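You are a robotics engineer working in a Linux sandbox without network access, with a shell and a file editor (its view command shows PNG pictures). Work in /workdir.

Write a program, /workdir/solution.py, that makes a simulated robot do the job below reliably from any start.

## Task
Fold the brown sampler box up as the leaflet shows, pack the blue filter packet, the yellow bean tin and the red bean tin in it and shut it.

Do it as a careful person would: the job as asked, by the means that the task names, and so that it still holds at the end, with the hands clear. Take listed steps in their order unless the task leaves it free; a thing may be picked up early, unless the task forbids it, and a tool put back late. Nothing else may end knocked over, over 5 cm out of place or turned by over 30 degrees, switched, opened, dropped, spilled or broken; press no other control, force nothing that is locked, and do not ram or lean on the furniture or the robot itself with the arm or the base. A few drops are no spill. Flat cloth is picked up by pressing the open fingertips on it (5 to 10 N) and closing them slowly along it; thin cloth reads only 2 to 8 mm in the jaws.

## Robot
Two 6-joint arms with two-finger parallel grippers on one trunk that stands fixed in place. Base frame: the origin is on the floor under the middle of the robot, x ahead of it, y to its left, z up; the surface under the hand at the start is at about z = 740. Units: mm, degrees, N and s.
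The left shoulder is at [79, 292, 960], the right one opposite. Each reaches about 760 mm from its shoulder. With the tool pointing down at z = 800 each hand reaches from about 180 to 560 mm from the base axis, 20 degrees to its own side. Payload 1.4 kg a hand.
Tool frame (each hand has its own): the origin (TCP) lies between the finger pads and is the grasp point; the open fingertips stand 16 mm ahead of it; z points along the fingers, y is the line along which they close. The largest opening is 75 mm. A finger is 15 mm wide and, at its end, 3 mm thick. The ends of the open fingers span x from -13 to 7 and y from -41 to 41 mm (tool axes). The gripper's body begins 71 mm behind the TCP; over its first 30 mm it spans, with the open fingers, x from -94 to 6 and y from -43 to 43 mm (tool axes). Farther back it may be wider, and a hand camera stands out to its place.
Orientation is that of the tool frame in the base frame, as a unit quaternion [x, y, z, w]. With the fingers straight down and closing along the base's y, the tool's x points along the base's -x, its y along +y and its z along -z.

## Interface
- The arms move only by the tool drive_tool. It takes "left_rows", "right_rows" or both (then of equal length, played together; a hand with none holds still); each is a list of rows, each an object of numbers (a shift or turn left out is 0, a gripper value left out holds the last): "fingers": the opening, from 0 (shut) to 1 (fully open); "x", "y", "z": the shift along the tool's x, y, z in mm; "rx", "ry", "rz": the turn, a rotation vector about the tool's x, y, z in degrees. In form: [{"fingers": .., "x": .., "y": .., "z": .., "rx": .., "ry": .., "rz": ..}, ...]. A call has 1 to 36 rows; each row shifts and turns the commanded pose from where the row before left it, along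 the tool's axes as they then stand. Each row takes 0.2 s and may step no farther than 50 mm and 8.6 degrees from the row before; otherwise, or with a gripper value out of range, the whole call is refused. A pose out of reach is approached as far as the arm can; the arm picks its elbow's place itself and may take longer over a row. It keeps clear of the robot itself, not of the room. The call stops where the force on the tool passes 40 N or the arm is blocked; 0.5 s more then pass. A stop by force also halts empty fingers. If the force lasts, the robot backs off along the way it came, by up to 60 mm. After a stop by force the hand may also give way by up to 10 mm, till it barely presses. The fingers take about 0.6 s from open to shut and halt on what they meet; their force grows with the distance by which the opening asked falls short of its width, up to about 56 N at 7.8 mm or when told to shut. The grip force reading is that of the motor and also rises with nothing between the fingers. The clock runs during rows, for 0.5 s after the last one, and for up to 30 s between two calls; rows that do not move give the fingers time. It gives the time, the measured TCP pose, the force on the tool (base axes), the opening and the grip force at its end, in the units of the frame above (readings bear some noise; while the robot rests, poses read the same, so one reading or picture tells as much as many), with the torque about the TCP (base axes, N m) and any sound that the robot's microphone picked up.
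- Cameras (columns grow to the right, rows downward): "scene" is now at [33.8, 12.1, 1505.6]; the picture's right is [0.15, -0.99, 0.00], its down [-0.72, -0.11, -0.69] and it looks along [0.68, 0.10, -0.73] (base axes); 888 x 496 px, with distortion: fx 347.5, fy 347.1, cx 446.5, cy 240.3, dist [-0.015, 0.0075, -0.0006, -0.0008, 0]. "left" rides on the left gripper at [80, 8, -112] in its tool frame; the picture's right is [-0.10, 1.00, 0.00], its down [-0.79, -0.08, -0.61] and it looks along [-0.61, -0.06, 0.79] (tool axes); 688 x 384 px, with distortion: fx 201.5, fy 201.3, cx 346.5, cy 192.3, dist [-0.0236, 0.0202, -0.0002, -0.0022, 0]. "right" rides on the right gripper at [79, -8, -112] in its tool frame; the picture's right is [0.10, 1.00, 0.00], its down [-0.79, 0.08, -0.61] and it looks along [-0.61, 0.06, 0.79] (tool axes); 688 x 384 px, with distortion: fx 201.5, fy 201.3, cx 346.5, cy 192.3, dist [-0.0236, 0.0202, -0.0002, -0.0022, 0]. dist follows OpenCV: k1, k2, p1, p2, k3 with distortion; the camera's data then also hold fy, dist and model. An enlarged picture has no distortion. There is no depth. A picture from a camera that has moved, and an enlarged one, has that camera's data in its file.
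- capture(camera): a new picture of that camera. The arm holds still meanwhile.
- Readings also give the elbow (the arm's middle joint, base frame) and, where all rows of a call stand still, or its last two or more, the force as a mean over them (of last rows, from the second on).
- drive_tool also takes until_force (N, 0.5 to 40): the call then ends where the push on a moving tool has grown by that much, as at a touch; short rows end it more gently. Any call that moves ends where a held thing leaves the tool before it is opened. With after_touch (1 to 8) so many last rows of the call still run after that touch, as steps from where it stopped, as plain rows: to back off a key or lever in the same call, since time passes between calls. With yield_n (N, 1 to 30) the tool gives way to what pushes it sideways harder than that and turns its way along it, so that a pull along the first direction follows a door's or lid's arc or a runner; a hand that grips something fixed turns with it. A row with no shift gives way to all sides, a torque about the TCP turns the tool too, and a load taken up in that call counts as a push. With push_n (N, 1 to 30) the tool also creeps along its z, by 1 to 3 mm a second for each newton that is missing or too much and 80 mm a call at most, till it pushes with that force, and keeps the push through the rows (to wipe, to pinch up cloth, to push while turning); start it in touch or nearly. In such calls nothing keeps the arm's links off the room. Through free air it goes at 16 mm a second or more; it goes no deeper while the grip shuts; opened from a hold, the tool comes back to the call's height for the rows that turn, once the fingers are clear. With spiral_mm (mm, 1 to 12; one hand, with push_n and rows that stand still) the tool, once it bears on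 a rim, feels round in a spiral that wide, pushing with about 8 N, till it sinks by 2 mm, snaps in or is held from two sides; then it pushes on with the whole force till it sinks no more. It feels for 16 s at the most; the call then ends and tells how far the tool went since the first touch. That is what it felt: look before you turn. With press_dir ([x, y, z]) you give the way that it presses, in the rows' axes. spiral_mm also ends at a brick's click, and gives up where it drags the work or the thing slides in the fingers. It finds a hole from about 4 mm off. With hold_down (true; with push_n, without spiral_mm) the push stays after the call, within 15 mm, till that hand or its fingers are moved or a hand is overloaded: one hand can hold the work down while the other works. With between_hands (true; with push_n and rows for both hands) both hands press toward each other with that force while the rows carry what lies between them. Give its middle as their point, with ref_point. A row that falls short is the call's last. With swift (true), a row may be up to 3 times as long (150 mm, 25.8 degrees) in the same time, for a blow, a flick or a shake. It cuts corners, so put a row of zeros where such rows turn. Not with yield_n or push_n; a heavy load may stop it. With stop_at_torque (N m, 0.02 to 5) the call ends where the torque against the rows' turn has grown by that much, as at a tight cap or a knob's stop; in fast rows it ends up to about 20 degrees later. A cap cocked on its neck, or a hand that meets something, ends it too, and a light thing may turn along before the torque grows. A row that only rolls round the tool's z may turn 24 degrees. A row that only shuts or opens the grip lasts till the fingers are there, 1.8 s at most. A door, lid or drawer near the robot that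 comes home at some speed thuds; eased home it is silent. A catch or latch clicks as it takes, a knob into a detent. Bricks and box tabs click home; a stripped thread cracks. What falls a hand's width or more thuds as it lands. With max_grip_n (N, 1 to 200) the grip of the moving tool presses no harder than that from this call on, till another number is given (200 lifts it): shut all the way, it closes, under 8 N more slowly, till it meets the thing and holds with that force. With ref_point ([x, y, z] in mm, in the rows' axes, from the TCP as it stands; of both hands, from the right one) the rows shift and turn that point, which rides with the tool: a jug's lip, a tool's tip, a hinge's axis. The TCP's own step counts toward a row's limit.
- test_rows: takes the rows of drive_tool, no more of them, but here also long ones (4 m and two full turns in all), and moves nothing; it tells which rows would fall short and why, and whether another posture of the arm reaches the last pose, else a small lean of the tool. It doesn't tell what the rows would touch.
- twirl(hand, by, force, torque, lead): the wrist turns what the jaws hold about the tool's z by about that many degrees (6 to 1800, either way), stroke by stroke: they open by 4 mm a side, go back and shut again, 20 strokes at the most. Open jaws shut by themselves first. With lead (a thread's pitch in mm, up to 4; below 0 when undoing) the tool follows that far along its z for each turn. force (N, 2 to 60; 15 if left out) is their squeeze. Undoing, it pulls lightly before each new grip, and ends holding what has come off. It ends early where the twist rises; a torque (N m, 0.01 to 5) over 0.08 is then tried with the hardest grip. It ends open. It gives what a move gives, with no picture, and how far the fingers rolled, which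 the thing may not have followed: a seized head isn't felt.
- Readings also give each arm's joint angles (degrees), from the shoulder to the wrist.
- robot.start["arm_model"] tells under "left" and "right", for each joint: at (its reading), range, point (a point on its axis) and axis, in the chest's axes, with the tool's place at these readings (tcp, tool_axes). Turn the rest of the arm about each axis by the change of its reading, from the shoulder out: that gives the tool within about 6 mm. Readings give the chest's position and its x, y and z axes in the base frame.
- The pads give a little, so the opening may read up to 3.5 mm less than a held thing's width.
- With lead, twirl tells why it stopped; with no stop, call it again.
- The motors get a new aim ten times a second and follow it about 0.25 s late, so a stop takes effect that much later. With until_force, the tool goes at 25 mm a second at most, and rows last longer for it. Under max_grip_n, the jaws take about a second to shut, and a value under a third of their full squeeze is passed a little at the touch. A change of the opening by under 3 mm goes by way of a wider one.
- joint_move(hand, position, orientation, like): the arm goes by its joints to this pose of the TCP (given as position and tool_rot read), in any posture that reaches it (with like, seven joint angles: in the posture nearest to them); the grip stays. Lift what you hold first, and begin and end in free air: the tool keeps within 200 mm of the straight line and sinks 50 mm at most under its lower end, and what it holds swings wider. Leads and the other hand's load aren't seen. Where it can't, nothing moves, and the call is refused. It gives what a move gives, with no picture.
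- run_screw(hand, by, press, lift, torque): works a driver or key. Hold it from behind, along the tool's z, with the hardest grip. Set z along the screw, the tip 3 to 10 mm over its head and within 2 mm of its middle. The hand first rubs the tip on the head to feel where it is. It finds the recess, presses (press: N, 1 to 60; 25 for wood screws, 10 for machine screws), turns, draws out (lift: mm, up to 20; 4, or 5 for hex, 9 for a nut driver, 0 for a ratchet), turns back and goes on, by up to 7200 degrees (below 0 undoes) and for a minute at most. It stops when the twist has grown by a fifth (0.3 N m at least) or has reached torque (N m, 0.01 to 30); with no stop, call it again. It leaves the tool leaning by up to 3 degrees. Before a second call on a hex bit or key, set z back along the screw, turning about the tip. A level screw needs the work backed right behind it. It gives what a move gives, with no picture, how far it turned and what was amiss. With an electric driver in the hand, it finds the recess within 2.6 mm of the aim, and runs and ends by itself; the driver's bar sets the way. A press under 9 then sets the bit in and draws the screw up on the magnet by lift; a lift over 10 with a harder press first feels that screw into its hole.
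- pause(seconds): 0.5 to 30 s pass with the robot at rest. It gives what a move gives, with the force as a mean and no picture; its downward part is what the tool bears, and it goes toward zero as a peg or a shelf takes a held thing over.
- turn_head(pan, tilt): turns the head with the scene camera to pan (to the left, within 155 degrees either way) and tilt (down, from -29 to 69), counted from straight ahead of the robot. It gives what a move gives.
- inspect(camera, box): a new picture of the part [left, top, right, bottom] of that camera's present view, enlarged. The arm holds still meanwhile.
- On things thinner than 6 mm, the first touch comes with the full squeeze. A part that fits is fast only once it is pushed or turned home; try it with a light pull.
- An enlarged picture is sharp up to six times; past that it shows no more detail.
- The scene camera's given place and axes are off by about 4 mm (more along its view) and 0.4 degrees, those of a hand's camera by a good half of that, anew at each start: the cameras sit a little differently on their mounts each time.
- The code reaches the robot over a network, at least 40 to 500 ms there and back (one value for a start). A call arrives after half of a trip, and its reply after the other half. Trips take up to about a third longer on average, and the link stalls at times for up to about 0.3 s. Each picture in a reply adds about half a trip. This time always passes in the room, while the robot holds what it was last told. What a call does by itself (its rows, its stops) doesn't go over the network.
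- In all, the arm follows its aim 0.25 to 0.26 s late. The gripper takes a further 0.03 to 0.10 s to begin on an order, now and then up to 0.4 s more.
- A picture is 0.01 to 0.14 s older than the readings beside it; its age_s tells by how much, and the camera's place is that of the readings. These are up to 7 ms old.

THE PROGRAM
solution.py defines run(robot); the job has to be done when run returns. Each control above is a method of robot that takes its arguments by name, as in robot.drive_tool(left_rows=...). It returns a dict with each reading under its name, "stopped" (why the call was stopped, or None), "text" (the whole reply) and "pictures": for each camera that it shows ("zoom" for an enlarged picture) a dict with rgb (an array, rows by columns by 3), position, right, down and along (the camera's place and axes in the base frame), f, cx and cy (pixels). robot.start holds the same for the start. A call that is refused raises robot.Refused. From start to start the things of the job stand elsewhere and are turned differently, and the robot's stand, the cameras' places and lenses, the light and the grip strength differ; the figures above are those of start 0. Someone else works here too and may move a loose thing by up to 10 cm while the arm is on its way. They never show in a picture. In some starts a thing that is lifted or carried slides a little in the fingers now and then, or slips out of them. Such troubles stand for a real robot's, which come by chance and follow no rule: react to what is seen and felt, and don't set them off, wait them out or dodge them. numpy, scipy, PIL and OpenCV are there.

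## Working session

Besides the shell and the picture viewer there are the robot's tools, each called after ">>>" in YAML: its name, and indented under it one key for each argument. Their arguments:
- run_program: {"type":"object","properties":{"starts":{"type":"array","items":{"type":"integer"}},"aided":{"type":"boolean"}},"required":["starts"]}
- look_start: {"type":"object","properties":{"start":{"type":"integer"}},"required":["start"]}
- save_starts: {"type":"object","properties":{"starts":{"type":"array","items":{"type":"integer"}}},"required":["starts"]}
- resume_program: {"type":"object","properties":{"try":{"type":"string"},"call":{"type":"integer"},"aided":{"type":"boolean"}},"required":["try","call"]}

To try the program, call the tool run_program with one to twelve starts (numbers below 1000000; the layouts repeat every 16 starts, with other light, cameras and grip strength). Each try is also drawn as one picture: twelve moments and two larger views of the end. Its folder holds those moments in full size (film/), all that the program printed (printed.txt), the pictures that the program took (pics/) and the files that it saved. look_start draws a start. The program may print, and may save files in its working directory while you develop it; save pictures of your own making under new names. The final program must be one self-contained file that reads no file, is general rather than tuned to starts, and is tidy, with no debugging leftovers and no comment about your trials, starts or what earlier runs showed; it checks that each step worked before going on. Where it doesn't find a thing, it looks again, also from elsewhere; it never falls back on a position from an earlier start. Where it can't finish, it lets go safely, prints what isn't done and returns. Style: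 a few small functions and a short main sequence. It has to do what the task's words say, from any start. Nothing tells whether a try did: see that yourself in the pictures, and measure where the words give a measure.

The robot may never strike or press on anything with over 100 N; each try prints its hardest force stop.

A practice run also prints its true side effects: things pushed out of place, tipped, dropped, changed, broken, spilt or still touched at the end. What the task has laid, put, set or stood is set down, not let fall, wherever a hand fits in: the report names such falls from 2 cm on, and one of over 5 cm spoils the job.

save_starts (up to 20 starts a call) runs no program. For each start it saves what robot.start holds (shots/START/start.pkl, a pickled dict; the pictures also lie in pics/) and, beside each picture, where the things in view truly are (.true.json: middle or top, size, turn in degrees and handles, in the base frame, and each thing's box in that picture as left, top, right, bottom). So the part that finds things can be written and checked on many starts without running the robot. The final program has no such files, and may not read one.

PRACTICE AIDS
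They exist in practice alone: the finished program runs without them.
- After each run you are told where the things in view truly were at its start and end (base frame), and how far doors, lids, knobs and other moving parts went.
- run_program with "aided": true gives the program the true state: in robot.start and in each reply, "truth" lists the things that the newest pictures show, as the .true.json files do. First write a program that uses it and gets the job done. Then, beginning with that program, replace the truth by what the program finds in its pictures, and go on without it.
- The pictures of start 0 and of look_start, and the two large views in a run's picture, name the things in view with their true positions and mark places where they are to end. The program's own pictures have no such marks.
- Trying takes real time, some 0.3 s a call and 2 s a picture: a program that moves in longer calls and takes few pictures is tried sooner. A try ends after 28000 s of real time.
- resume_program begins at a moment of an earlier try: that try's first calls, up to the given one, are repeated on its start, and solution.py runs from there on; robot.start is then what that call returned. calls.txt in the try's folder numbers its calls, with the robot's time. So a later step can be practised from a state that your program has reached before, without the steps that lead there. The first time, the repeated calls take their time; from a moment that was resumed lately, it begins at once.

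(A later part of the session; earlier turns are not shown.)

```bash
cd /workdir; cat src/c_steps.py
```

```text
# ---------------------------------------------------------------- holding and carrying the box

DOWN = (0, 0, -1)
Flap = namedtuple("Flap", "x y heading length")  # a place on a crease, the way and the length of the panel beyond it
FLAPS = {"near wall": Flap(-86.5, -55, 180, 53), "far wall": Flap(86.5, -60, 0, 53),
         "near wing": Flap(-82, -265, 180, 44.7), "far wing": Flap(82, -268, 0, 44.7),
         "lid flap": Flap(-20, -316.5, -90, 44.1), "inner wall": Flap(-45, 148, 90, 56.2)}


def crease(box, flap):
    """A frame on a crease: x along the flat panel, away from the crease, and z up."""
    return box @ pose_of(rz(flap.heading), [flap.x, flap.y, 0])


def along(distance, angle):
    """The point (x, z) of a panel at this distance from its crease when it is bent up by the angle."""
    return np.array([distance * cos(angle), distance * sin(angle) + CARD / 2])


def astride(frame, facing, point, roll=0, offset=0, depth=0, lean=0):
    """A tool pose that closes across a crease, its camera to the side `facing` and rolled about the crease.

    The middle of the fingertips lies `offset` inside of the point (x, z) and `depth` beyond it.
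    """
    out, z = np.array([cos(roll), 0, sin(roll)]), np.array([sin(roll), 0, -cos(roll)])
    return frame @ tool([point[0], 0, point[1]] - offset * out + depth * z, z, [0, facing, 0], lean)


def hover(bot, scene, hand, pose, height):
    """Go to above a pose, and look at the box from there unless that was just done."""
    bot.let_go(hand)
    bot.travel(hand, pose, height)
    far, angle = apart(bot.goal(hand), bot.arms[hand].looked_from)
    if far > 70 or angle > 25:
        scene.look(hand)


def hold(bot, scene, hand, spot, tilt, press=22):
    """Keep the box still by pressing the shut fingertips on a spot of it, leaning away from the other hand."""
    arm, corner = bot.arms[hand], (7, 0, 16)
    if arm.holding == spot:
        return
    pose = scene.box @ tool(spot, [0, -arm.side * sin(tilt), -cos(tilt)], [0, arm.side, 0], at=corner)
    behind = shifted(raised(pose, 6), -85 * pose[:3, 2])
    bot.let_go(hand)
    bot.travel(hand, shifted(behind, [-20, 50 * arm.side, 0]), spot[2] + 90)
    bot.go(**{hand: [0, behind, raised(pose, 6)]}, grip=FULL_GRIP)
    bot.go(**{hand: aim(raised(pose, bot.land(hand, pose)), (0, 0, -press), corner)})
    arm.holding = spot


def hold_front(bot, scene):
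    """Keep the box still by clamping its finished front wall in the left hand."""
    def pose():
        return astride(crease(scene.box, Flap(35, 91.5, 90, 53)), 1, (-3.5, 20), lean=-15)

    if bot.arms["left"].holding == "clamp":
        return
    hover(bot, scene, "left", pose(), 90)
    bot.go(left=[aim(raised(pose(), 50), width=35), pose(), 0], grip=FULL_GRIP)
    if not 5 < bot.width("left") < 13:
        raise Trouble("the front wall is not in the fingers")
    bot.go(left=aim(pose(), (0, 0, -12)))
    bot.arms["left"].holding = "clamp"


def slide(bot, scene, hand, place):
    """Take the box, which is clamped in the hand, to another place on the table."""
    grip, (far, angle) = inv(scene.box) @ bot.goal(hand), apart(scene.box, place)
    bot.go(**{hand: [box @ grip for box in between(scene.box, place, int(max(far / 15, angle / 3)) + 1)]}, step=40)
    scene.box = place


def stands_at(scene, place):
    far, angle = apart(scene.box, place)
    return far < 22 and angle < 6


# ---------------------------------------------------------------- walls, wings and flap

def best_facing(arm, poses):
    """The side for the camera that leaves most room for the poses which `poses(facing)` gives."""
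    return max((1, -1), key=lambda facing: min(arm.room(arm.within_reach(pose)) for pose in poses(facing)))


def pinch(bot, scene, name, flap):
    """Start a flat panel on its way up: nip its edge against a finger pressed on the card, and roll the hand."""
    hand, press = "right", (0, 0, -22)

    def start(facing):
        edge = along(flap.length, scene.bend(name))
        return astride(crease(scene.box, flap), facing, (edge[0] + 7, 0), -2.2, 37.5)

    bot.park("left")
    facing = best_facing(bot.arms[hand], lambda f: [astride(crease(scene.box, flap), f, (u, 0), roll)
                                                    for u, roll in ((25, 0), (10, 35))])
    hover(bot, scene, hand, start(facing), 70)
    pose, frame, edge = start(facing), crease(scene.box, flap), along(flap.length, scene.bend(name))
    bot.go(right=[aim(raised(pose, edge[1] + 25), width=75), raised(pose, 7)], grip=FULL_GRIP)
    bot.go(right=aim(raised(pose, bot.land(hand, pose)), press))
    bot.go(right=flap.length - 8, grip=12)
    finger = np.array([0, -facing * (bot.width(hand) / 2 + 2), 16])
    pivot = apply(inv(frame) @ bot.pose(hand), finger)[[0, 2]]
    inside, rise, most = edge[0] - bot.width(hand) - 2, max(0, edge[1] - 2.5), 30 if scene.bend(name) < 3 else 35
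    way = []
    for roll in np.linspace(0, most, int(np.ceil(most / 8)) + 1)[1:]:
        pad = np.array([inside - rise * sin(roll), CARD / 2 + rise * cos(roll)])
        ahead = pad @ [cos(roll), sin(roll)]
        gap = np.sqrt(max(0, ahead ** 2 - pad @ pad + flap.length ** 2)) - ahead
        way.append(aim(astride(frame, facing, pivot, roll, -gap / 2 - 1), press, finger))
    bot.go(right=way, grip=12, turn=8.4)
    bot.go(right=[aim(astride(frame, facing, pivot, most, -gap / 2), (0, 0, -8), finger, 75),
                  astride(frame, facing, pivot + [-4, 8], most, -39),
                  astride(frame, facing, pivot + [-4, 14], 15, -39),
                  astride(frame, facing, pivot + [0, 70], 0, -25)], grip=FULL_GRIP)
    scene.look(hand, name)


def loosen(bot, scene, name, flap, angle=21):
    repeat(bot, scene, f"lifting the {name}", lambda: scene.bend(name) > angle, lambda: pinch(bot, scene, name, flap), 8)


def clamp(bot, scene, name, flap, facing):
    """Take a loosened panel by its edge and turn it upright."""
    hand, angle = "right", scene.bend(name)

    def gap(a):
        return (depth * sin(90 - tilt - a) + CARD) / cos(90 - tilt - a)

    def pose(a, deep):
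        return astride(crease(scene.box, flap), facing, along(flap.length, a), -tilt, gap(a) / 2, deep)

    for tilt in np.minimum(np.clip(70 - angle, -20, 15), (15, 10, 5)):
        depth = min(24, (along(flap.length, angle)[1] - 4) / cos(tilt))
        if bot.arms[hand].room(pose(angle, depth)) > 0:
            break
    bot.park("left")
    hover(bot, scene, hand, pose(angle, depth), 80)
    bot.go(right=[aim(pose(angle, -8), width=abs(gap(angle)) + 24), pose(angle, depth)], grip=FULL_GRIP)
    bot.go(right=0, grip=25)
    upright = astride(crease(scene.box, flap), facing, along(flap.length, 90) + [0, 3], depth=depth)
    bot.go(right=[raised(pose(a, depth), 2) for a in np.linspace(angle, 90 - tilt, 4)[1:]] + [upright], step=8)
    bot.go(right=0, grip=FULL_GRIP)
    if bot.width(hand) < 1.2:
        raise Trouble(f"the {name} is not in the fingers")


def bring_home(bot, scene):
    """Take the blank by a side wall to where both hands can work on it."""
    arm, name = bot.arms["right"], "near wall" if scene.box[0, 3] > 350 else "far wall"

    def room(flap, facing):
        return min(arm.room(astride(crease(box, flap), facing, (u, z), roll))
                   for box, u, z, roll in ((scene.box, 35, 10, -15), (scene.box, 10, 0, 35), (scene.home, 0, 30, 0)))

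    flap, facing = max(((FLAPS[name]._replace(y=y), facing) for y in (-55, -25, 25, 55) for facing in (1, -1)),
                       key=lambda choice: min(room(*choice), 12))
    loosen(bot, scene, name, flap)
    clamp(bot, scene, name, flap, facing)
    slide(bot, scene, "right", scene.home)
    bot.go(right=[raised(bot.goal("right"), -3), 45, 45, raised(bot.goal("right"), 60)])
    scene.look("right", name)


def fold(bot, scene, name, facing, spot, most, press, dwell):
    """Bend a panel far past upright and keep it there for a while, so that it springs back to upright."""
    flap, opening = FLAPS[name], 28
    reach, finger = flap.length - 15, (0, -facing * opening / 2, 16)

    def push(angle, inward=0, down=0):
        face = along(reach, angle) + CARD / 2 * np.array([sin(angle), -cos(angle)])
        return aim(astride(frame, facing, face, 0, opening / 2), frame[:3, :3] @ [-inward, 0, -down], finger)

    loosen(bot, scene, name, flap)
    clamp(bot, scene, name, flap, facing)
    bot.go(right=raised(bot.goal("right"), -3))
    scene.look("right", name)
    frame = crease(scene.box, flap)
    hold(bot, scene, "left", spot, 35)
    bot.go(right=aim(astride(frame, facing, along(reach, 90)), width=opening), grip=FULL_GRIP)
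    last = [push(150, 5.5, 6), push(150, 5, press)] if most == 150 else [push(150, 3, 4), push(most, 1, press)]
    bot.go(right=[push(110, 5, 1), push(130, 4.5, 3)] + last, step=8)
    if dwell:
        bot.call("pause", seconds=dwell)
    bot.go(right=[push(angle) for angle in np.linspace(most, 100, 4)[1:]]
           + [astride(frame, facing, along(reach + rise, 90)) for rise in (0, 60)], step=20)
    scene.look("right", name)


# ---------------------------------------------------------------- ears and front wall

# The hand, the signs of the ear's corner, the least and the most that the hand turns with the ear, and its lean.
EARS = {"far front ear": ("left", 1, 1, -10, 120, -12), "near front ear": ("left", -1, 1, 28, 105, 0),
        "near back ear": ("right", -1, -1, 10, 105, -15), "far back ear": ("right", 1, -1, -10, 120, 0)}


def turn_ear(bot, scene, name):
    """Swing an ear far inward between the open fingers, then draw it down, which rights its side wall."""
    hand, sx, sy, least, most, lean = EARS[name]

    def way(angle):
        return np.array([-sx * sin(angle), sy * cos(angle), 0])

    def at(angle, width=None, z=25, force=0, radius=50):
        pose = tool([sx * 86.5, sy * 88.2, z] + radius * way(angle), DOWN, sx * way(np.clip(angle - 5, least, most)), lean)
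        return aim(scene.box @ pose, scene.box[:3, :3] @ way(angle + 90) * force, width=width)

    if hand == "left":
        hold(bot, scene, "right", (0, -50, 3), 38)
    else:
        hold_front(bot, scene)
    start = max(-8, scene.bend(name))
    hover(bot, scene, hand, at(start).pose, 95)
    bot.go(**{hand: [at(start, 38, 75), at(start)]}, step=20, grip=FULL_GRIP)
    swing = [at(angle, width, force=1.5)
             for angle, width in ((15, None), (35, None), (55, 20), (75, 12), (95, 12), (115, None)) if angle > start]
    swing += ([at(132, 17, 28, 2, 55), at(147, None, 32, 2.3, 62)] if sx > 0 else
              [at(132, 16, 25, 2.5, 51), at(152, None, 25, 3, 52)])
    bot.go(**{hand: swing}, step=12)
    bot.call("pause", seconds=12)
    bot.go(**{hand: [at(130, None, 28, 0, 54), at(110, None, 32, 0, 48), at(93, None, 36, 0, 45)]}, step=20)
    bot.go(**{hand: 0}, grip=8)
    bot.go(**{hand: at(93, None, 18, 0, 45)}, step=6)
    bot.go(**{hand: [20, 20, at(93, None, 95)]}, grip=FULL_GRIP)
    scene.look(hand, name, "far wall" if sx > 0 else "near wall")


FRONT = Flap(0, 91.5, 90, 53)


def jaws(frame, point, tilt, width, finger, force=(0, 0)):
    """A waypoint of the left hand at the front wall, with its outer (1) or inner (-1) fingertip at the point."""
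    return aim(astride(frame, 1, point, -tilt, finger * width / 2, lean=-15), frame[:3, :3] @ [force[0], 0, force[1]],
               width=width)


def on_inner_wall(frame, top, inner, distance, tilt, force, gap=0):
    """The inner fingertip pushing on the inner wall, with the outer one just off the upright front wall."""
    def way(angle):
        return np.array([-sin(angle), cos(angle)])

    point = [gap, 54.4] + 7 * way(top) + distance * way(top + inner) + CARD / 2 * way(top + inner - 90)
    push = force * way(top + inner + 90)
    return jaws(frame, point, tilt, max(20 * (tilt > 0), (gap + CARD / 2 - point[0]) / cos(tilt)), -1,
                (min(push[0], 0), push[1]))


def raise_front(bot, scene, frame):
    """Get under the loosened inner wall, raise the front wall with it and start the wall top over."""
    def under(radius, angle, width):
        return aim(astride(frame, 1, along(radius, angle), -50, -width / 2 - 3, lean=-15), width=width)

    angle = scene.bend("inner wall")
    radius = 55.5 + 53.4 * cos(angle) - (53.4 * sin(angle) - 8) / 1.5
    bot.go(left=[under(120, 3.3, 0), under(radius, 4, 0), under(radius - 1, 12, 0), under(radius - 2, 22, 0),
                 under(radius - 2, 34, 0)], step=8)
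    if bot.miss("left") > 10:
        raise Trouble("the fingers did not get under the inner wall")
    bot.go(left=[under(radius - 2, 48, 0)] + [under(radius - 2, a, 20) for a in (62, 76, 88)]
           + [under(radius - 3, 72, 20), under(radius - 6, 58, 20)] + [under(69, a, 20) for a in (52, 66, 80, 94)], step=12)
    bot.go(left=[on_inner_wall(frame, 12, 28, 11, 50, 5), on_inner_wall(frame, 35, 28, 10, 48, 7)], step=4)
    bot.go(left=[on_inner_wall(frame, 55, 32, 9, 42, 11, 1), on_inner_wall(frame, 45, 25, 9, 40, 4, 5)], step=4)


def raise_front_again(bot, scene, frame):
    """Push a front wall that has sprung back upright again, by its outer face."""
    start = scene.angles["front wall"] - 14
    way = [jaws(frame, along(50, angle), 40, 24, 1, (-2 * (angle > start), 0)) for angle in np.linspace(start, 86, 5)]
    bot.go(left=[raised(way[0].pose, 20)] + way, step=8)
    bot.go(left=jaws(frame, (3, 55), 40, 22, 1, (-2, 0)), step=4)


def roll_front(bot, scene):
    """Roll the wall top and the inner wall over the ears, and squeeze till the tabs click into their slots."""
    def beyond():
        return jaws(crease(scene.box, FRONT), (124, 0), 50, 6, 1).pose

    hold(bot, scene, "right", (0, -50, 3), 38)
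    hover(bot, scene, "left", beyond(), 100)
    bot.go(left=[aim(raised(beyond(), 40), width=0), raised(beyond(), 5)], grip=FULL_GRIP)
    offset = bot.land("left", beyond())
    steep, slanted, upright = (raised(crease(scene.box, FRONT), share * offset) for share in (1, 0.7, 0.35))
    (raise_front if scene.angles["front wall"] < 20 else raise_front_again)(bot, scene, steep)
    bot.go(left=on_inner_wall(steep, 60, 30, 8, 38, 12, 3), step=4)
    bot.go(left=on_inner_wall(steep, 85, 35, 9, 36, 15, 2), step=4)
    bot.go(left=[on_inner_wall(steep, 92, 35, 18, 26, 7, 2), on_inner_wall(slanted, 92, 40, 30, 12, 4, 2),
                 on_inner_wall(upright, 92, 46, 43, 0, 2, 2)], step=5)
    bot.go(left=[jaws(upright, (2.5, z), 0, width, 1) for z, width in ((19, 35), (17, 31), (15, 27), (15, 23))])
    bot.go(left=[jaws(upright, (2, z), 0, width, 1) for z, width in ((16, 19), (17, 15), (17, 11))])
    bot.go(left=[jaws(upright, (1.4, 17), 0, 9.8, 1)._replace(width=0), 0, 0])
    bot.go(left=jaws(upright, (1.4, 14), 0, 9.8, 1, (0, -6))._replace(width=None), grip=6)
    bot.go(left=[jaws(upright, (1.4, 20), 0, 9.8, 1)._replace(width=28), 28, 28], grip=FULL_GRIP)
    bot.go(left=[45, jaws(upright, (22, 95), 0, 45, 1)], step=15)
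    scene.look("left", "front wall", "wall top", "inner wall")


def front_locked(scene):
    return scene.angles["front wall"] > 84 and scene.bend("inner wall") > 168


def move_over(bot, scene):
    """Slide the tray to the left, so that the left hand can reach the lid."""
    bot.park("right")
    hold_front(bot, scene)
    bot.go(left=raised(bot.goal("left"), 2))
    slide(bot, scene, "left", scene.second_home)
    bot.go(left=[raised(bot.goal("left"), -2), 35, 35, raised(bot.goal("left"), 75)])
    bot.arms["left"].holding = None
    scene.look("left")


# ---------------------------------------------------------------- back wall and lid

def lid_frame(back, lid):
    """A frame on the crease between back wall and lid: -y along the lid, z off its inner face."""
    return pose_of(rx(-back), [0, -91.5, CARD / 2]) @ pose_of(rx(-lid), [0, -53.1, 0])


def lift_lid(bot, scene):
    """Lift the lid off the table by its near wing, so that a finger can get behind it."""
    def pose(back, lid):
        return scene.box @ lid_frame(back, lid) @ tool([-82, -110, 20], DOWN, [0, -1, 0], -45)

    back, lid = scene.angles["back wall"], scene.angles["lid"]
    bot.park("right")
    hold(bot, scene, "left", (0, 45, 3), 25)
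    hover(bot, scene, "right", pose(back, lid), 100)
    bot.go(right=[aim(raised(pose(back, lid), 45), width=30), pose(back, lid), 0], grip=FULL_GRIP)
    if bot.width("right") < 1.2:
        raise Trouble("the wing is not in the fingers")
    bot.go(right=[pose(*angles) for angles in np.linspace((back, lid), (50, 6), 8)[1:]])
    bot.call("pause", seconds=5)
    bot.go(right=[pose(*angles) for angles in np.linspace((50, 6), (26, 1), 4)[1:]])
    bot.go(right=[24, 24, pose(26, 1) @ twist([0, 0, -50, 0, 0, 0]), raised(pose(26, 1) @ twist([0, 0, -50, 0, 0, 0]), 40)])
    scene.look("right", "back wall", "lid")


def behind_lid(scene, back, lid, gap=0, press=0):
    """The shut fingers of the right hand at the lid's outer face, or at its upper edge while it leans back."""
    frame = lid_frame(back, lid)
    if back + lid < 90:
        point = apply(frame, [0, -172, 0]) + [0, -4.4 - gap, -30]
    else:
        point = apply(frame, [0, -142, -4.4 * sin(back + lid) - 1.4 * cos(back + lid) ** 2 - gap])
    return aim(scene.box @ tool(point, [0, sin(16), -cos(16)], [-1, 0, 0]), scene.box[:3, :3] @ frame[:3, 2] * press)


def push_lid(bot, scene, to):
    """Get behind the lid, push the back wall upright and bend the lid over by `to`; gives the angles on the way."""
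    start = np.array([scene.angles["back wall"], scene.angles["lid"]])
    hover(bot, scene, "right", behind_lid(scene, *start, 25).pose, 235 * sin(min(start.sum(), 90)) + 25)
    middle = np.array([90, max(15, start[1])])
    angles = [*np.linspace(start, middle, 8), *np.linspace(middle, (90, to), int(abs(to - middle[1]) / 7) + 1)[1:]]
    bot.go(right=[behind_lid(scene, *start, 25)._replace(width=0)], grip=FULL_GRIP)
    bot.go(right=[behind_lid(scene, *pair, 0, 1.2) for pair in angles], step=20)
    if bot.miss("right") > 14:
        raise Trouble("the lid does not follow")
    return angles


def raise_back(bot, scene):
    """Stand the back wall up, with the lid on it, long enough to crease it."""
    hold(bot, scene, "left", (0, 45, 3), 25)
    angles = push_lid(bot, scene, 15)
    scene.look("left", "back wall", "lid")
    bot.call("pause", seconds=15)
    bot.go(right=[behind_lid(scene, *pair) for pair in angles[::-1] if pair[0] > 50]
           + [behind_lid(scene, 45, 3, 20), raised(behind_lid(scene, 45, 3, 20).pose, 70)], step=20)
    scene.look("right", "back wall", "lid")


def on_flap(scene, lid, flap, force=0):
    frame = lid_frame(90, lid) @ pose_of(rx(-flap), [0, -171.9, 0])
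    return aim(scene.box @ tool(apply(frame, [0, -28, -4.4]), [0, -sin(30), -cos(30)], [-1, 0, 0]),
               scene.box[:3, :3] @ frame[:3, 2] * force, width=0)


def shut_lid(bot, scene):
    """Bend the lid over so that its wings and flap go inside the walls, and press it home."""
    bot.park("right")
    hold(bot, scene, "left", (0, 89, 56), 40, 10)
    push_lid(bot, scene, 30)
    scene.look("left", "back wall", "lid")
    bot.go(right=[behind_lid(scene, 90, lid, 0, 1.5) for lid in range(35, 61, 5)], step=12)
    scene.look("left", "back wall", "lid")
    bot.let_go("left")
    flap = scene.angles["lid flap"]
    if flap < 97:
        bot.travel("left", shifted(on_flap(scene, 70, flap).pose, [0, 30, 0]), 110)
        bot.go(right=[behind_lid(scene, 90, lid, 0, 1.5) for lid in (65, 70)], step=12)
        bot.go(left=[shifted(on_flap(scene, 70, flap).pose, [0, 25, 0]), on_flap(scene, 70, flap), on_flap(scene, 70, 98, 1.5)], step=10)
        scene.look("left", "back wall", "lid")
        bot.go(right=[behind_lid(scene, 90, lid, 0, 3) for lid in (72, 74, 76, 78, 79)],
               left=[on_flap(scene, lid, f, 2.5) for lid, f in ((71, 100), (72, 102), (73, 104), (74, 106), (75, 108))])
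        scene.look("left", "back wall", "lid")
        bot.go(left=[shifted(bot.goal("left"), [0, 35, 5]), shifted(bot.goal("left"), [0, 70, 50])])
    else:
        bot.go(right=[behind_lid(scene, 90, lid, 0, 1.5) for lid in (65, 70, 75, 80)], step=8)
    scene.look("left", "back wall", "lid")
    bot.go(right=[behind_lid(scene, 90, 85, 0, 4), behind_lid(scene, 90, 90, 0, 8)], step=6)
    scene.look("left", "back wall", "lid")
    bot.call("pause", seconds=25)
    bot.go(right=[behind_lid(scene, 90, 90, gap) for gap in (0, 15, 40, 70)], step=8)
    scene.look("right", "back wall", "lid")
    bot.call("pause", seconds=10)
    scene.look("left", "back wall", "lid")


def lid_shut(scene):
    return scene.angles["back wall"] > 82 and scene.angles["back wall"] + scene.angles["lid"] > 174


# ---------------------------------------------------------------- the goods

LEAN = -22  # makes the wedge-shaped fingers stand evenly about their tips
# Where each is to lie in the box, and the way in which the fingers close on it there.
PLACES = {"blue filter packet": (-33, 30, 90), "yellow bean tin": (43, 28, 90), "red bean tin": (0, -40, 0)}


def grasp(spot, closing, z=5):
    """The tool pose that closes along this heading on a good at the spot."""
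    return tool([*spot, TABLE + z], DOWN, [cos(closing + 90), sin(closing + 90), 0], LEAN)


def best_grasp(bot, scene, name, spot=None):
    """The grasp on a good with most room for the arm and for the fingers, and that room."""
    good = scene.goods[name]
    spot = good[:2] if spot is None else spot

    def room(closing):
        fingers = spot + np.outer([42, -42], [cos(closing), sin(closing)])
        gaps = [norm(fingers - other[:2], axis=1).min() - 40 for key, other in scene.goods.items() if key != name]
        return min(bot.arms["left"].room(grasp(spot, closing)), *gaps)

    closing = max(good[2] + np.arange(0, 360, 15 if "tin" in name else 180), key=room)
    return closing, room(closing)


def draw_nearer(bot, scene, name):
    """Press the fingertips on a good that lies badly for a grasp and slide it to where it lies well."""
    arm, spot = bot.arms["left"], scene.goods[name][:2]
    way = np.linspace(spot, (500, scene.row), 20)
    end = next((point for point in way if best_grasp(bot, scene, name, point)[1] > 10), way[-1])
    end = end + 25 * (way[-1] - spot) / norm(way[-1] - spot)
    home = np.degrees(np.arctan2(*(arm.base[:2] - spot)[::-1]))
    start, finish = max(([tool([*point, TABLE + 19], DOWN, [cos(home + turn), sin(home + turn), 0], lean, (4, 0, 14))
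                          for point in (spot, end)] for lean, turn in ((-46, 0), (-25, 0), (0, 90), (0, -90))),
                        key=lambda poses: min(map(arm.room, poses)))
    bot.travel("left", start, 70)
    bot.go(left=[aim(raised(start, 30), width=20), raised(start, 8)], grip=FULL_GRIP)
    offset = bot.land("left", start)
    bot.go(left=[aim(raised(pose, offset), (0, 0, -8)) for pose in (start, finish)], step=12)
    bot.go(left=[raised(finish, offset), raised(finish, 60)])
    bot.park("left")
    scene.find_goods()


def pick(bot, scene, name, height):
    """Take a good in the left hand and lift it by this much."""
    bot.let_go("left")
    for _ in range(3):
        spot, closing = scene.goods[name][:2], best_grasp(bot, scene, name)[0]
        bot.travel("left", grasp(spot, closing), 75)
        bot.go(left=75, grip=FULL_GRIP)
        scene.look_at_good(name)
        if norm(scene.goods[name][:2] - spot) < 25:
            break
    if "tin" not in name:
        closing += (scene.goods[name][2] - closing + 90) % 180 - 90
    pose = grasp(scene.goods[name][:2], closing, 5 + scene.floor_under(name))
    bot.go(left=[raised(pose, 30), pose], step=15)
    bot.go(left=0, grip=20)
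    bot.go(left=raised(pose, height), step=15)
    check_held(bot, name)


def check_held(bot, name):
    if not 44 < bot.width("left") < 60:
        raise Trouble(f"the {name} is not in the fingers")


def put(bot, scene, name, pose, height):
    """Carry the held good at this height to the pose, set it down and let go."""
    bot.go(left=[raised(bot.goal("left"), max(0, pose[2, 3] + height - bot.goal("left")[2, 3])), raised(pose, height)], step=25)
    check_held(bot, name)
    bot.go(left=[raised(pose, 10), raised(pose, -2)], step=10)
    opening = bot.width("left") + 11
    bot.go(left=[opening, opening, raised(pose, 80)], step=20, grip=FULL_GRIP)
    scene.goods[name] = np.r_[apply(pose, TIP)[:2], yaw_of(pose) - 90]
    scene.look_at_good(name)


def is_aside(bot, scene, name):
    return scene.goods[name][1] > scene.row - 20 and best_grasp(bot, scene, name)[1] > 3


def set_aside(bot, scene, name):
    """Move a good out of the way of the folding, to a free place on the left that is in easy reach."""
    if best_grasp(bot, scene, name)[1] < 3:
        return draw_nearer(bot, scene, name)
    others = np.array([good[:2] for key, good in scene.goods.items() if key != name])
    x = next(x for x in range(int(max(scene.near + 48, 320)), 700, 5) if norm(others - [x, scene.row], axis=1).min() > 82)
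    pick(bot, scene, name, 30)
    put(bot, scene, name, grasp((x, scene.row), 90), 30)


def is_packed(scene, name):
    x, y, _ = apply(inv(scene.box), [*scene.goods[name][:2], TABLE])
    return np.hypot(x - PLACES[name][0], y - PLACES[name][1]) < 12


def pack(bot, scene, name):
    if best_grasp(bot, scene, name)[1] < 0:
        return draw_nearer(bot, scene, name)
    bot.park("right")
    pick(bot, scene, name, 30)
    x, y, closing = PLACES[name]
    pose = grasp(apply(scene.box, [x, y, 0])[:2], yaw_of(scene.box) + closing, 5 + CARD)
    put(bot, scene, name, pose, 68)


# ---------------------------------------------------------------- the job

def repeat(bot, scene, what, done, action, tries=4):
    """Do an action until the pictures show that it has worked."""
    for _ in range(tries):
        if done():
            return
        try:
            action()
        except Trouble:
            bot.back_off()
            scene.look_again()
    if not done():
        raise GiveUp(what)


def job(bot, scene):
    def step(what, done, action, *arguments, tries=4):
        repeat(bot, scene, what, done, lambda: action(bot, scene, *arguments), tries)

    def bend(name, least, action, *arguments):
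        step(f"folding the {name}", lambda: scene.bend(name) > least, action, name, *arguments)

    for name in sorted(PLACES, key=lambda name: norm(scene.goods[name][:2] - bot.arms["left"].base[:2])):
        step(f"setting the {name} aside", lambda: is_aside(bot, scene, name), set_aside, name, tries=6)
    step("placing the blank", lambda: stands_at(scene, scene.home), bring_home)
    bend("near wall", 80, fold, 1, (45, 55, 3), 150, 13, 15)
    bend("far wall", 80, fold, 1, (-40, 55, 3), 150, 13, 15)
    loosen(bot, scene, "inner wall", FLAPS["inner wall"], 17)
    bend("far front ear", 70, turn_ear)
    bend("near front ear", 70, turn_ear)
    step("locking the front wall", lambda: front_locked(scene), roll_front)
    bend("near back ear", 75, turn_ear)
    bend("far back ear", 75, turn_ear)
    step("moving the tray", lambda: stands_at(scene, scene.second_home), move_over)
    bend("near wing", 84, fold, 1, (45, -162, 3), 172, 6, 1.5)
    bend("far wing", 84, fold, -1, (-50, -162, 3), 172, 6, 1.5)
    bend("lid flap", scene.variant[0], fold, -1, (0, -165, 3), *scene.variant[1:])
    step("lifting the lid", lambda: scene.angles["back wall"] > 16, lift_lid)
    step("raising the back wall", lambda: scene.angles["back wall"] > 40, raise_back, tries=2)
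    for name in PLACES:
        step(f"packing the {name}", lambda: is_packed(scene, name), pack, name)
    step("shutting the lid", lambda: lid_shut(scene), shut_lid, tries=1)


def run(robot):
    bot = Bot(robot)
    try:
        scene = Scene(bot)
        job(bot, scene)
    except (GiveUp, Trouble) as failure:
        print("Not done:", failure)
        bot.back_off()
    else:
        bot.park("right")
        bot.park("left")
```

```bash
cd /workdir; cat src/b_truth.py; cat src/z_debug.py; cat mk.py
```

```text
CARD = 2.8
import pickle, sys, time
from scipy.ndimage import map_coordinates, gaussian_filter
np.set_printoptions(precision=1, suppress=True, linewidth=200)
NAMES={"right side":"near wall","left side":"far wall","right front ear":"near front ear","left front ear":"far front ear","right back ear":"near back ear","left back ear":"far back ear","right lid wing":"near wing","left lid wing":"far wing"}
HINGES=list(NAMES.values())+["front wall","wall top","inner wall","back wall","lid","lid flap"]
SHORT=dict(zip(HINGES,"nw fw nfe ffe nbe fbe nwi fwi F T I B L flap".split()))
PIV={"back wall":(0,-91.5),"front wall":(0,91.5),"far wall":(86.5,0),"near wall":(-86.5,0),"lid":(0,-144.5),"near wing":(-82,-231.4),"far wing":(82,-231.4),"lid flap":(0,-316.5)}
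def camera_pose(pic):
    u,_,v=np.linalg.svd(np.column_stack([pic["right"],pic["down"],pic["along"]]));return pose_of(u@v,pic["position"])
HALF=[(0,201.4),(30,201.4),(31.5,204.2),(63,204.2),(64.7,201.4),(81,201.4),(83.5,144.5),(87.6,144.5),(89.8,147.3),(128,147.3),(137.7,127.5),(137.7,88.2),(139.4,88.2),(139.4,-88.2),(137.7,-88.2),(137.7,-127.5),(128,-147.3),(89.8,-147.3),(86.5,-144.6),(82.7,-144.6),(82.7,-150.6),(91,-152.3),(99.7,-158),(108.7,-168),(117.7,-182),(126.7,-199.6),(126.7,-292),(82.7,-309.3),(82.7,-316.5),(77,-316.5),(65.5,-360.6),(0,-360.6)]
OUT=np.array(HALF+[(-x,y) for x,y in HALF[-2:0:-1]],float)
ap=apply
#OLDVIS
LAY={(498,-94):(0,305,450,720),(494,-131):(1,305,340,740),(390,-216):(2,205,340,575),(377,-251):(3,200,393,572),(453,-129):(4,295,445,610),(375,-151):(5,245,390,630),(429,-128):(6,215,350,570),(452,-92):(8,305,445,700),(370,-31):(9,190,510,575),(314,-264):(10,190,295,515),(508,17):(11,295,505,620),(425,-200):(12,295,345,645),(422,-241):(13,245,342,595),(427,-142):(14,245,350,640),(455,-279):(15,308,345,700)}
def true_state(truth,angles):
    A=[];B=[];goods={}
    for t in truth:
        n=t["name"][18:];n=NAMES.get(n,n)
        if "now" in t: angles[n]=t["now"]
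        if t["name"].endswith(("tin","packet")) and "centre" in t and not t["name"].startswith("goal"): goods[t["name"]]=np.r_[t["centre"][:2],t["yaw"]]
    for t in truth:
        n=t["name"][18:];n=NAMES.get(n,n)
        if t["name"]=="brown sampler box": A.append((0,0));B.append(t["centre"][:2])
        elif n in PIV and (n.endswith("wall") or abs(angles["back wall"])+abs(angles["lid"])<5): A.append(PIV[n]);B.append(t["pivot"][:2])
    if len(set(A))<3: return None,goods
    A=np.array(A,float);B=np.array(B,float);a=A-A.mean(0);b=B-B.mean(0)
    psi=np.degrees(np.arctan2((a[:,0]*b[:,1]-a[:,1]*b[:,0]).sum(),(a*b).sum()))
    return on_table(*(B.mean(0)-rz(psi)[:2,:2]@A.mean(0)),psi),goods
class Scene:
    def __init__(s,bot):
        s.bot=bot;bot.scene=s;s.box=np.eye(4);s.angles=dict.fromkeys(HINGES,0.);s.goods={};s.rec=[]
        rest={h:tool([250,480*SIDE[h],TABLE+250],[0,0,-1],[-1,0,0]) for h in SIDE}
        s.take(bot.robot.start["truth"]);bot.go(**rest,step=40)
        bot.call("turn_head",pan=0.,tilt=62.)
        s.find_goods();s.whole=s.pic;s.take(s.shoot("scene",True))
        s.layout,s.near,left,s.far=min(LAY.items(),key=lambda kv:norm(np.array(kv[0])-s.box[:2,3]))[1]
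        x=min(385,s.far-160);s.home=on_table(max(s.near+102,x),-95);s.second_home=on_table(max(s.near+120,x),35);s.row=min(275,left-45)
        s.variant=[(96,172,5,10),(80,165,5,0),(70,150,13,0)][[0,1,0,2,0,1,0,0,2,0,1,0,1,0,2,1][s.layout]]
        log("LAYOUT",s.layout,s.variant,s.box[:2,3],yaw_of(s.box))
        for h in SIDE: s.calibrate(h);bot.go(**{h:rest[h]},step=40)
    def bend(s,name): return s.angles[name]+(s.angles["wall top"] if name=="inner wall" else 0)
    def take(s,truth):
        box,goods=true_state(truth,s.angles);s.goods.update(goods)
        if box is not None: s.box=box
    def shoot(s,cam,zoom=False,tag=""):
        if zoom:
            c=project(s.whole,apply(inv(camera_pose(s.whole))@s.box,[0,-70,20]));w=760/norm(apply(s.box,[0,-70,20])-s.whole["position"])*s.whole["f"]
            l,t=np.clip(c[0]-w/2,0,888-w),np.clip(c[1]-w*.28,0,496-w*.56)
            r=s.bot.call("inspect",camera=cam,box=[int(l),int(t),int(l+w),int(t+w*.56)])
        else: r=s.bot.call("capture",camera=cam)
        s.pic=r["pictures"]["zoom" if zoom else cam];a=s.bot.arms.get(cam)
        s.rec.append(dict(n=s.bot.n,cam=cam,zoom=zoom,tag=tag,pic={k:v for k,v in s.pic.items() if k!="rgb"},truth=r["truth"],box=s.box.copy(),angles=dict(s.angles),
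            arms={h:dict(error=a.error.copy(),mount=a.mount,reading={k:v for k,v in s.bot.reading.items() if k.startswith(h)},goal=a.goal.pose) for h,a in s.bot.arms.items()}))
        pickle.dump(s.rec,open("rec.pkl","wb"));return r["truth"]
    def look(s,hand,*names):
        old=s.box;tag=(sys._getframe(1).f_code.co_name,names)
        s.take(s.shoot(hand,tag=tag)+(s.shoot("scene",True,tag) if names else []));s.bot.arms[hand].looked_from=s.bot.goal(hand)
        log("  SEE",hand[0]," ".join("%s=%.0f"%(SHORT[k],v) for k,v in s.angles.items() if abs(v)>1),"| %s %.0f moved %s"%(s.box[:2,3],yaw_of(s.box),untwist(inv(old)@s.box)[[0,1,5]]))
    def look_again(s):
        s.find_goods();s.look("right","all")
    def find_goods(s): s.take(s.shoot("scene",tag="goods"));log("  GOODS",s.goods)
    def look_at_good(s,name): s.take(s.shoot("left",tag=name));log("  GOOD",name,s.goods[name])
    def floor_under(s,name): return CARD*(abs(apply(inv(s.box),[*s.goods[name][:2],TABLE])[:2]).max()<90)
    def calibrate(s,hand):
        bot=s.bot;arm=bot.arms[hand];rng=np.random.default_rng(1);views=[];c=(s.box[:3,3]+s.home[:3,3])/2
        for _ in range(600):
            p=c+[rng.uniform(-130,30),rng.uniform(-100,100)+(70 if hand=="left" else -50),rng.uniform(70,170)]
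            d=p-arm.base;R=rz(np.degrees(np.arctan2(d[1],d[0])))@ry(rng.uniform(-40,10))@rx(rng.uniform(-45,45))@ry(180)@rz(rng.uniform(-100,100))
            T=pose_of(R,p)
            if arm.room(T)<10 or max(apply(T,WRIST)[0],apply(T,CAMERA)[0])>s.far-110 or apart(T,arm.sent)[1]>110: continue
            bot.go(**{hand:aim(T,width=0 if len(views)%4 else 75)},step=40)
            if MOCK: break
            s.take(s.shoot(hand,tag="cal"));pic=s.pic;read=camera_pose(pic)@inv(arm.mount)
            C,k,e,cov=fit_outline(pic,inv(arm.true_pose(read)@twist(arm.error[9:])@arm.mount)@s.box)
            if k<80: log("  few",k);continue
            views.append((read,s.box@inv(C)@inv(arm.mount)))
            def res(x):
                return np.r_[np.ravel([untwist(inv(seen)@arm.true_pose(r,error=x)@twist(x[9:]))*[1,1,1,5,5,5]/.8 for r,seen in views]),x/np.r_[1,1.5,1.5,3,2,2,15,15,15,2.3,2.3,2.3,.25,.25,.25]]
            if len(views) in (1,3,12): arm.error=least_squares(res,arm.error,loss="soft_l1",f_scale=2,max_nfev=8).x
            if len(views)==12: log("CAL",hand,arm.error,np.sqrt((res(arm.error)[:-15].reshape(-1,6)**2).mean(0))*.8);break
MOCK=False
LOG=open("log.txt","w");T0=time.time();BOT=[None]
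def log(*a): print(BOT[0].n if BOT[0] else 0,*a,file=LOG,flush=True)
PlainBot=Bot
class Bot(PlainBot):
    def __init__(s,robot): s.n=0;BOT[0]=s;s.scene=None;super().__init__(robot)
    def call(s,control,**kw):
        try: r=super().call(control,**kw)
        except Trouble as e: log("  REFUSED",str(e)[:150]);raise
        s.n+=1
        odd=[l[:230] for l in r["text"].split("\n") if l.startswith(("heard","stop","left hand","right hand"))] if control in("drive_tool","joint_move","pause") else []
        if odd: log("  TEXT",odd)
        return r
    def go(s,*a,**kw):
        f=sys._getframe(1);f=f.f_back if f.f_code.co_name in("land","lift","travel") else f
        try: super().go(*a,**kw)
        finally:
            for h in SIDE:
                if h in kw:
                    Bi=inv(s.scene.box) if s.scene else np.eye(4);T=s.pose(h);G=s.goal(h);r=s.reading
                    log("   .%s:%d"%(f.f_code.co_name,f.f_lineno-f.f_code.co_firstlineno),h[0],"tip",apply(Bi@T,TIP),"e",Bi[:3,:3]@(apply(T,TIP)-apply(G,TIP)),"%.1f"%apart(T,G)[1],"F",(Bi[:3,:3]@r[h+"_ft_force"]).round().astype(int),"w",r[h+"_grip_width"],"g",r[h+"_grip_force"])
def repeat(bot, scene, what, done, action, tries=4):
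    for i in range(tries):
        if done(): return
        log("STEP",what,i,"t %.0f real %.0f cpu %.0f"%(bot.reading["t"],time.time()-T0,time.process_time()))
        try: action()
        except Trouble as e:
            log("TROUBLE",str(e)[:150]);bot.back_off();scene.look_again()
    if not done(): log("GIVEUP",what);raise GiveUp(what)
import sys,re
old=open("vis0.py").read()
def fn(n): return re.search(r"^def %s\(.*?(?=^\S|\Z)"%n,old,re.S|re.M)[0]
src="".join(open("src/"+f+".py").read()+"\n" for f in sys.argv[1:])
src=src.replace("#OLDVIS\n",fn("outline_samples")+fn("project")+fn("fit_outline")+"\n")
open("solution.py","w").write(src)
```

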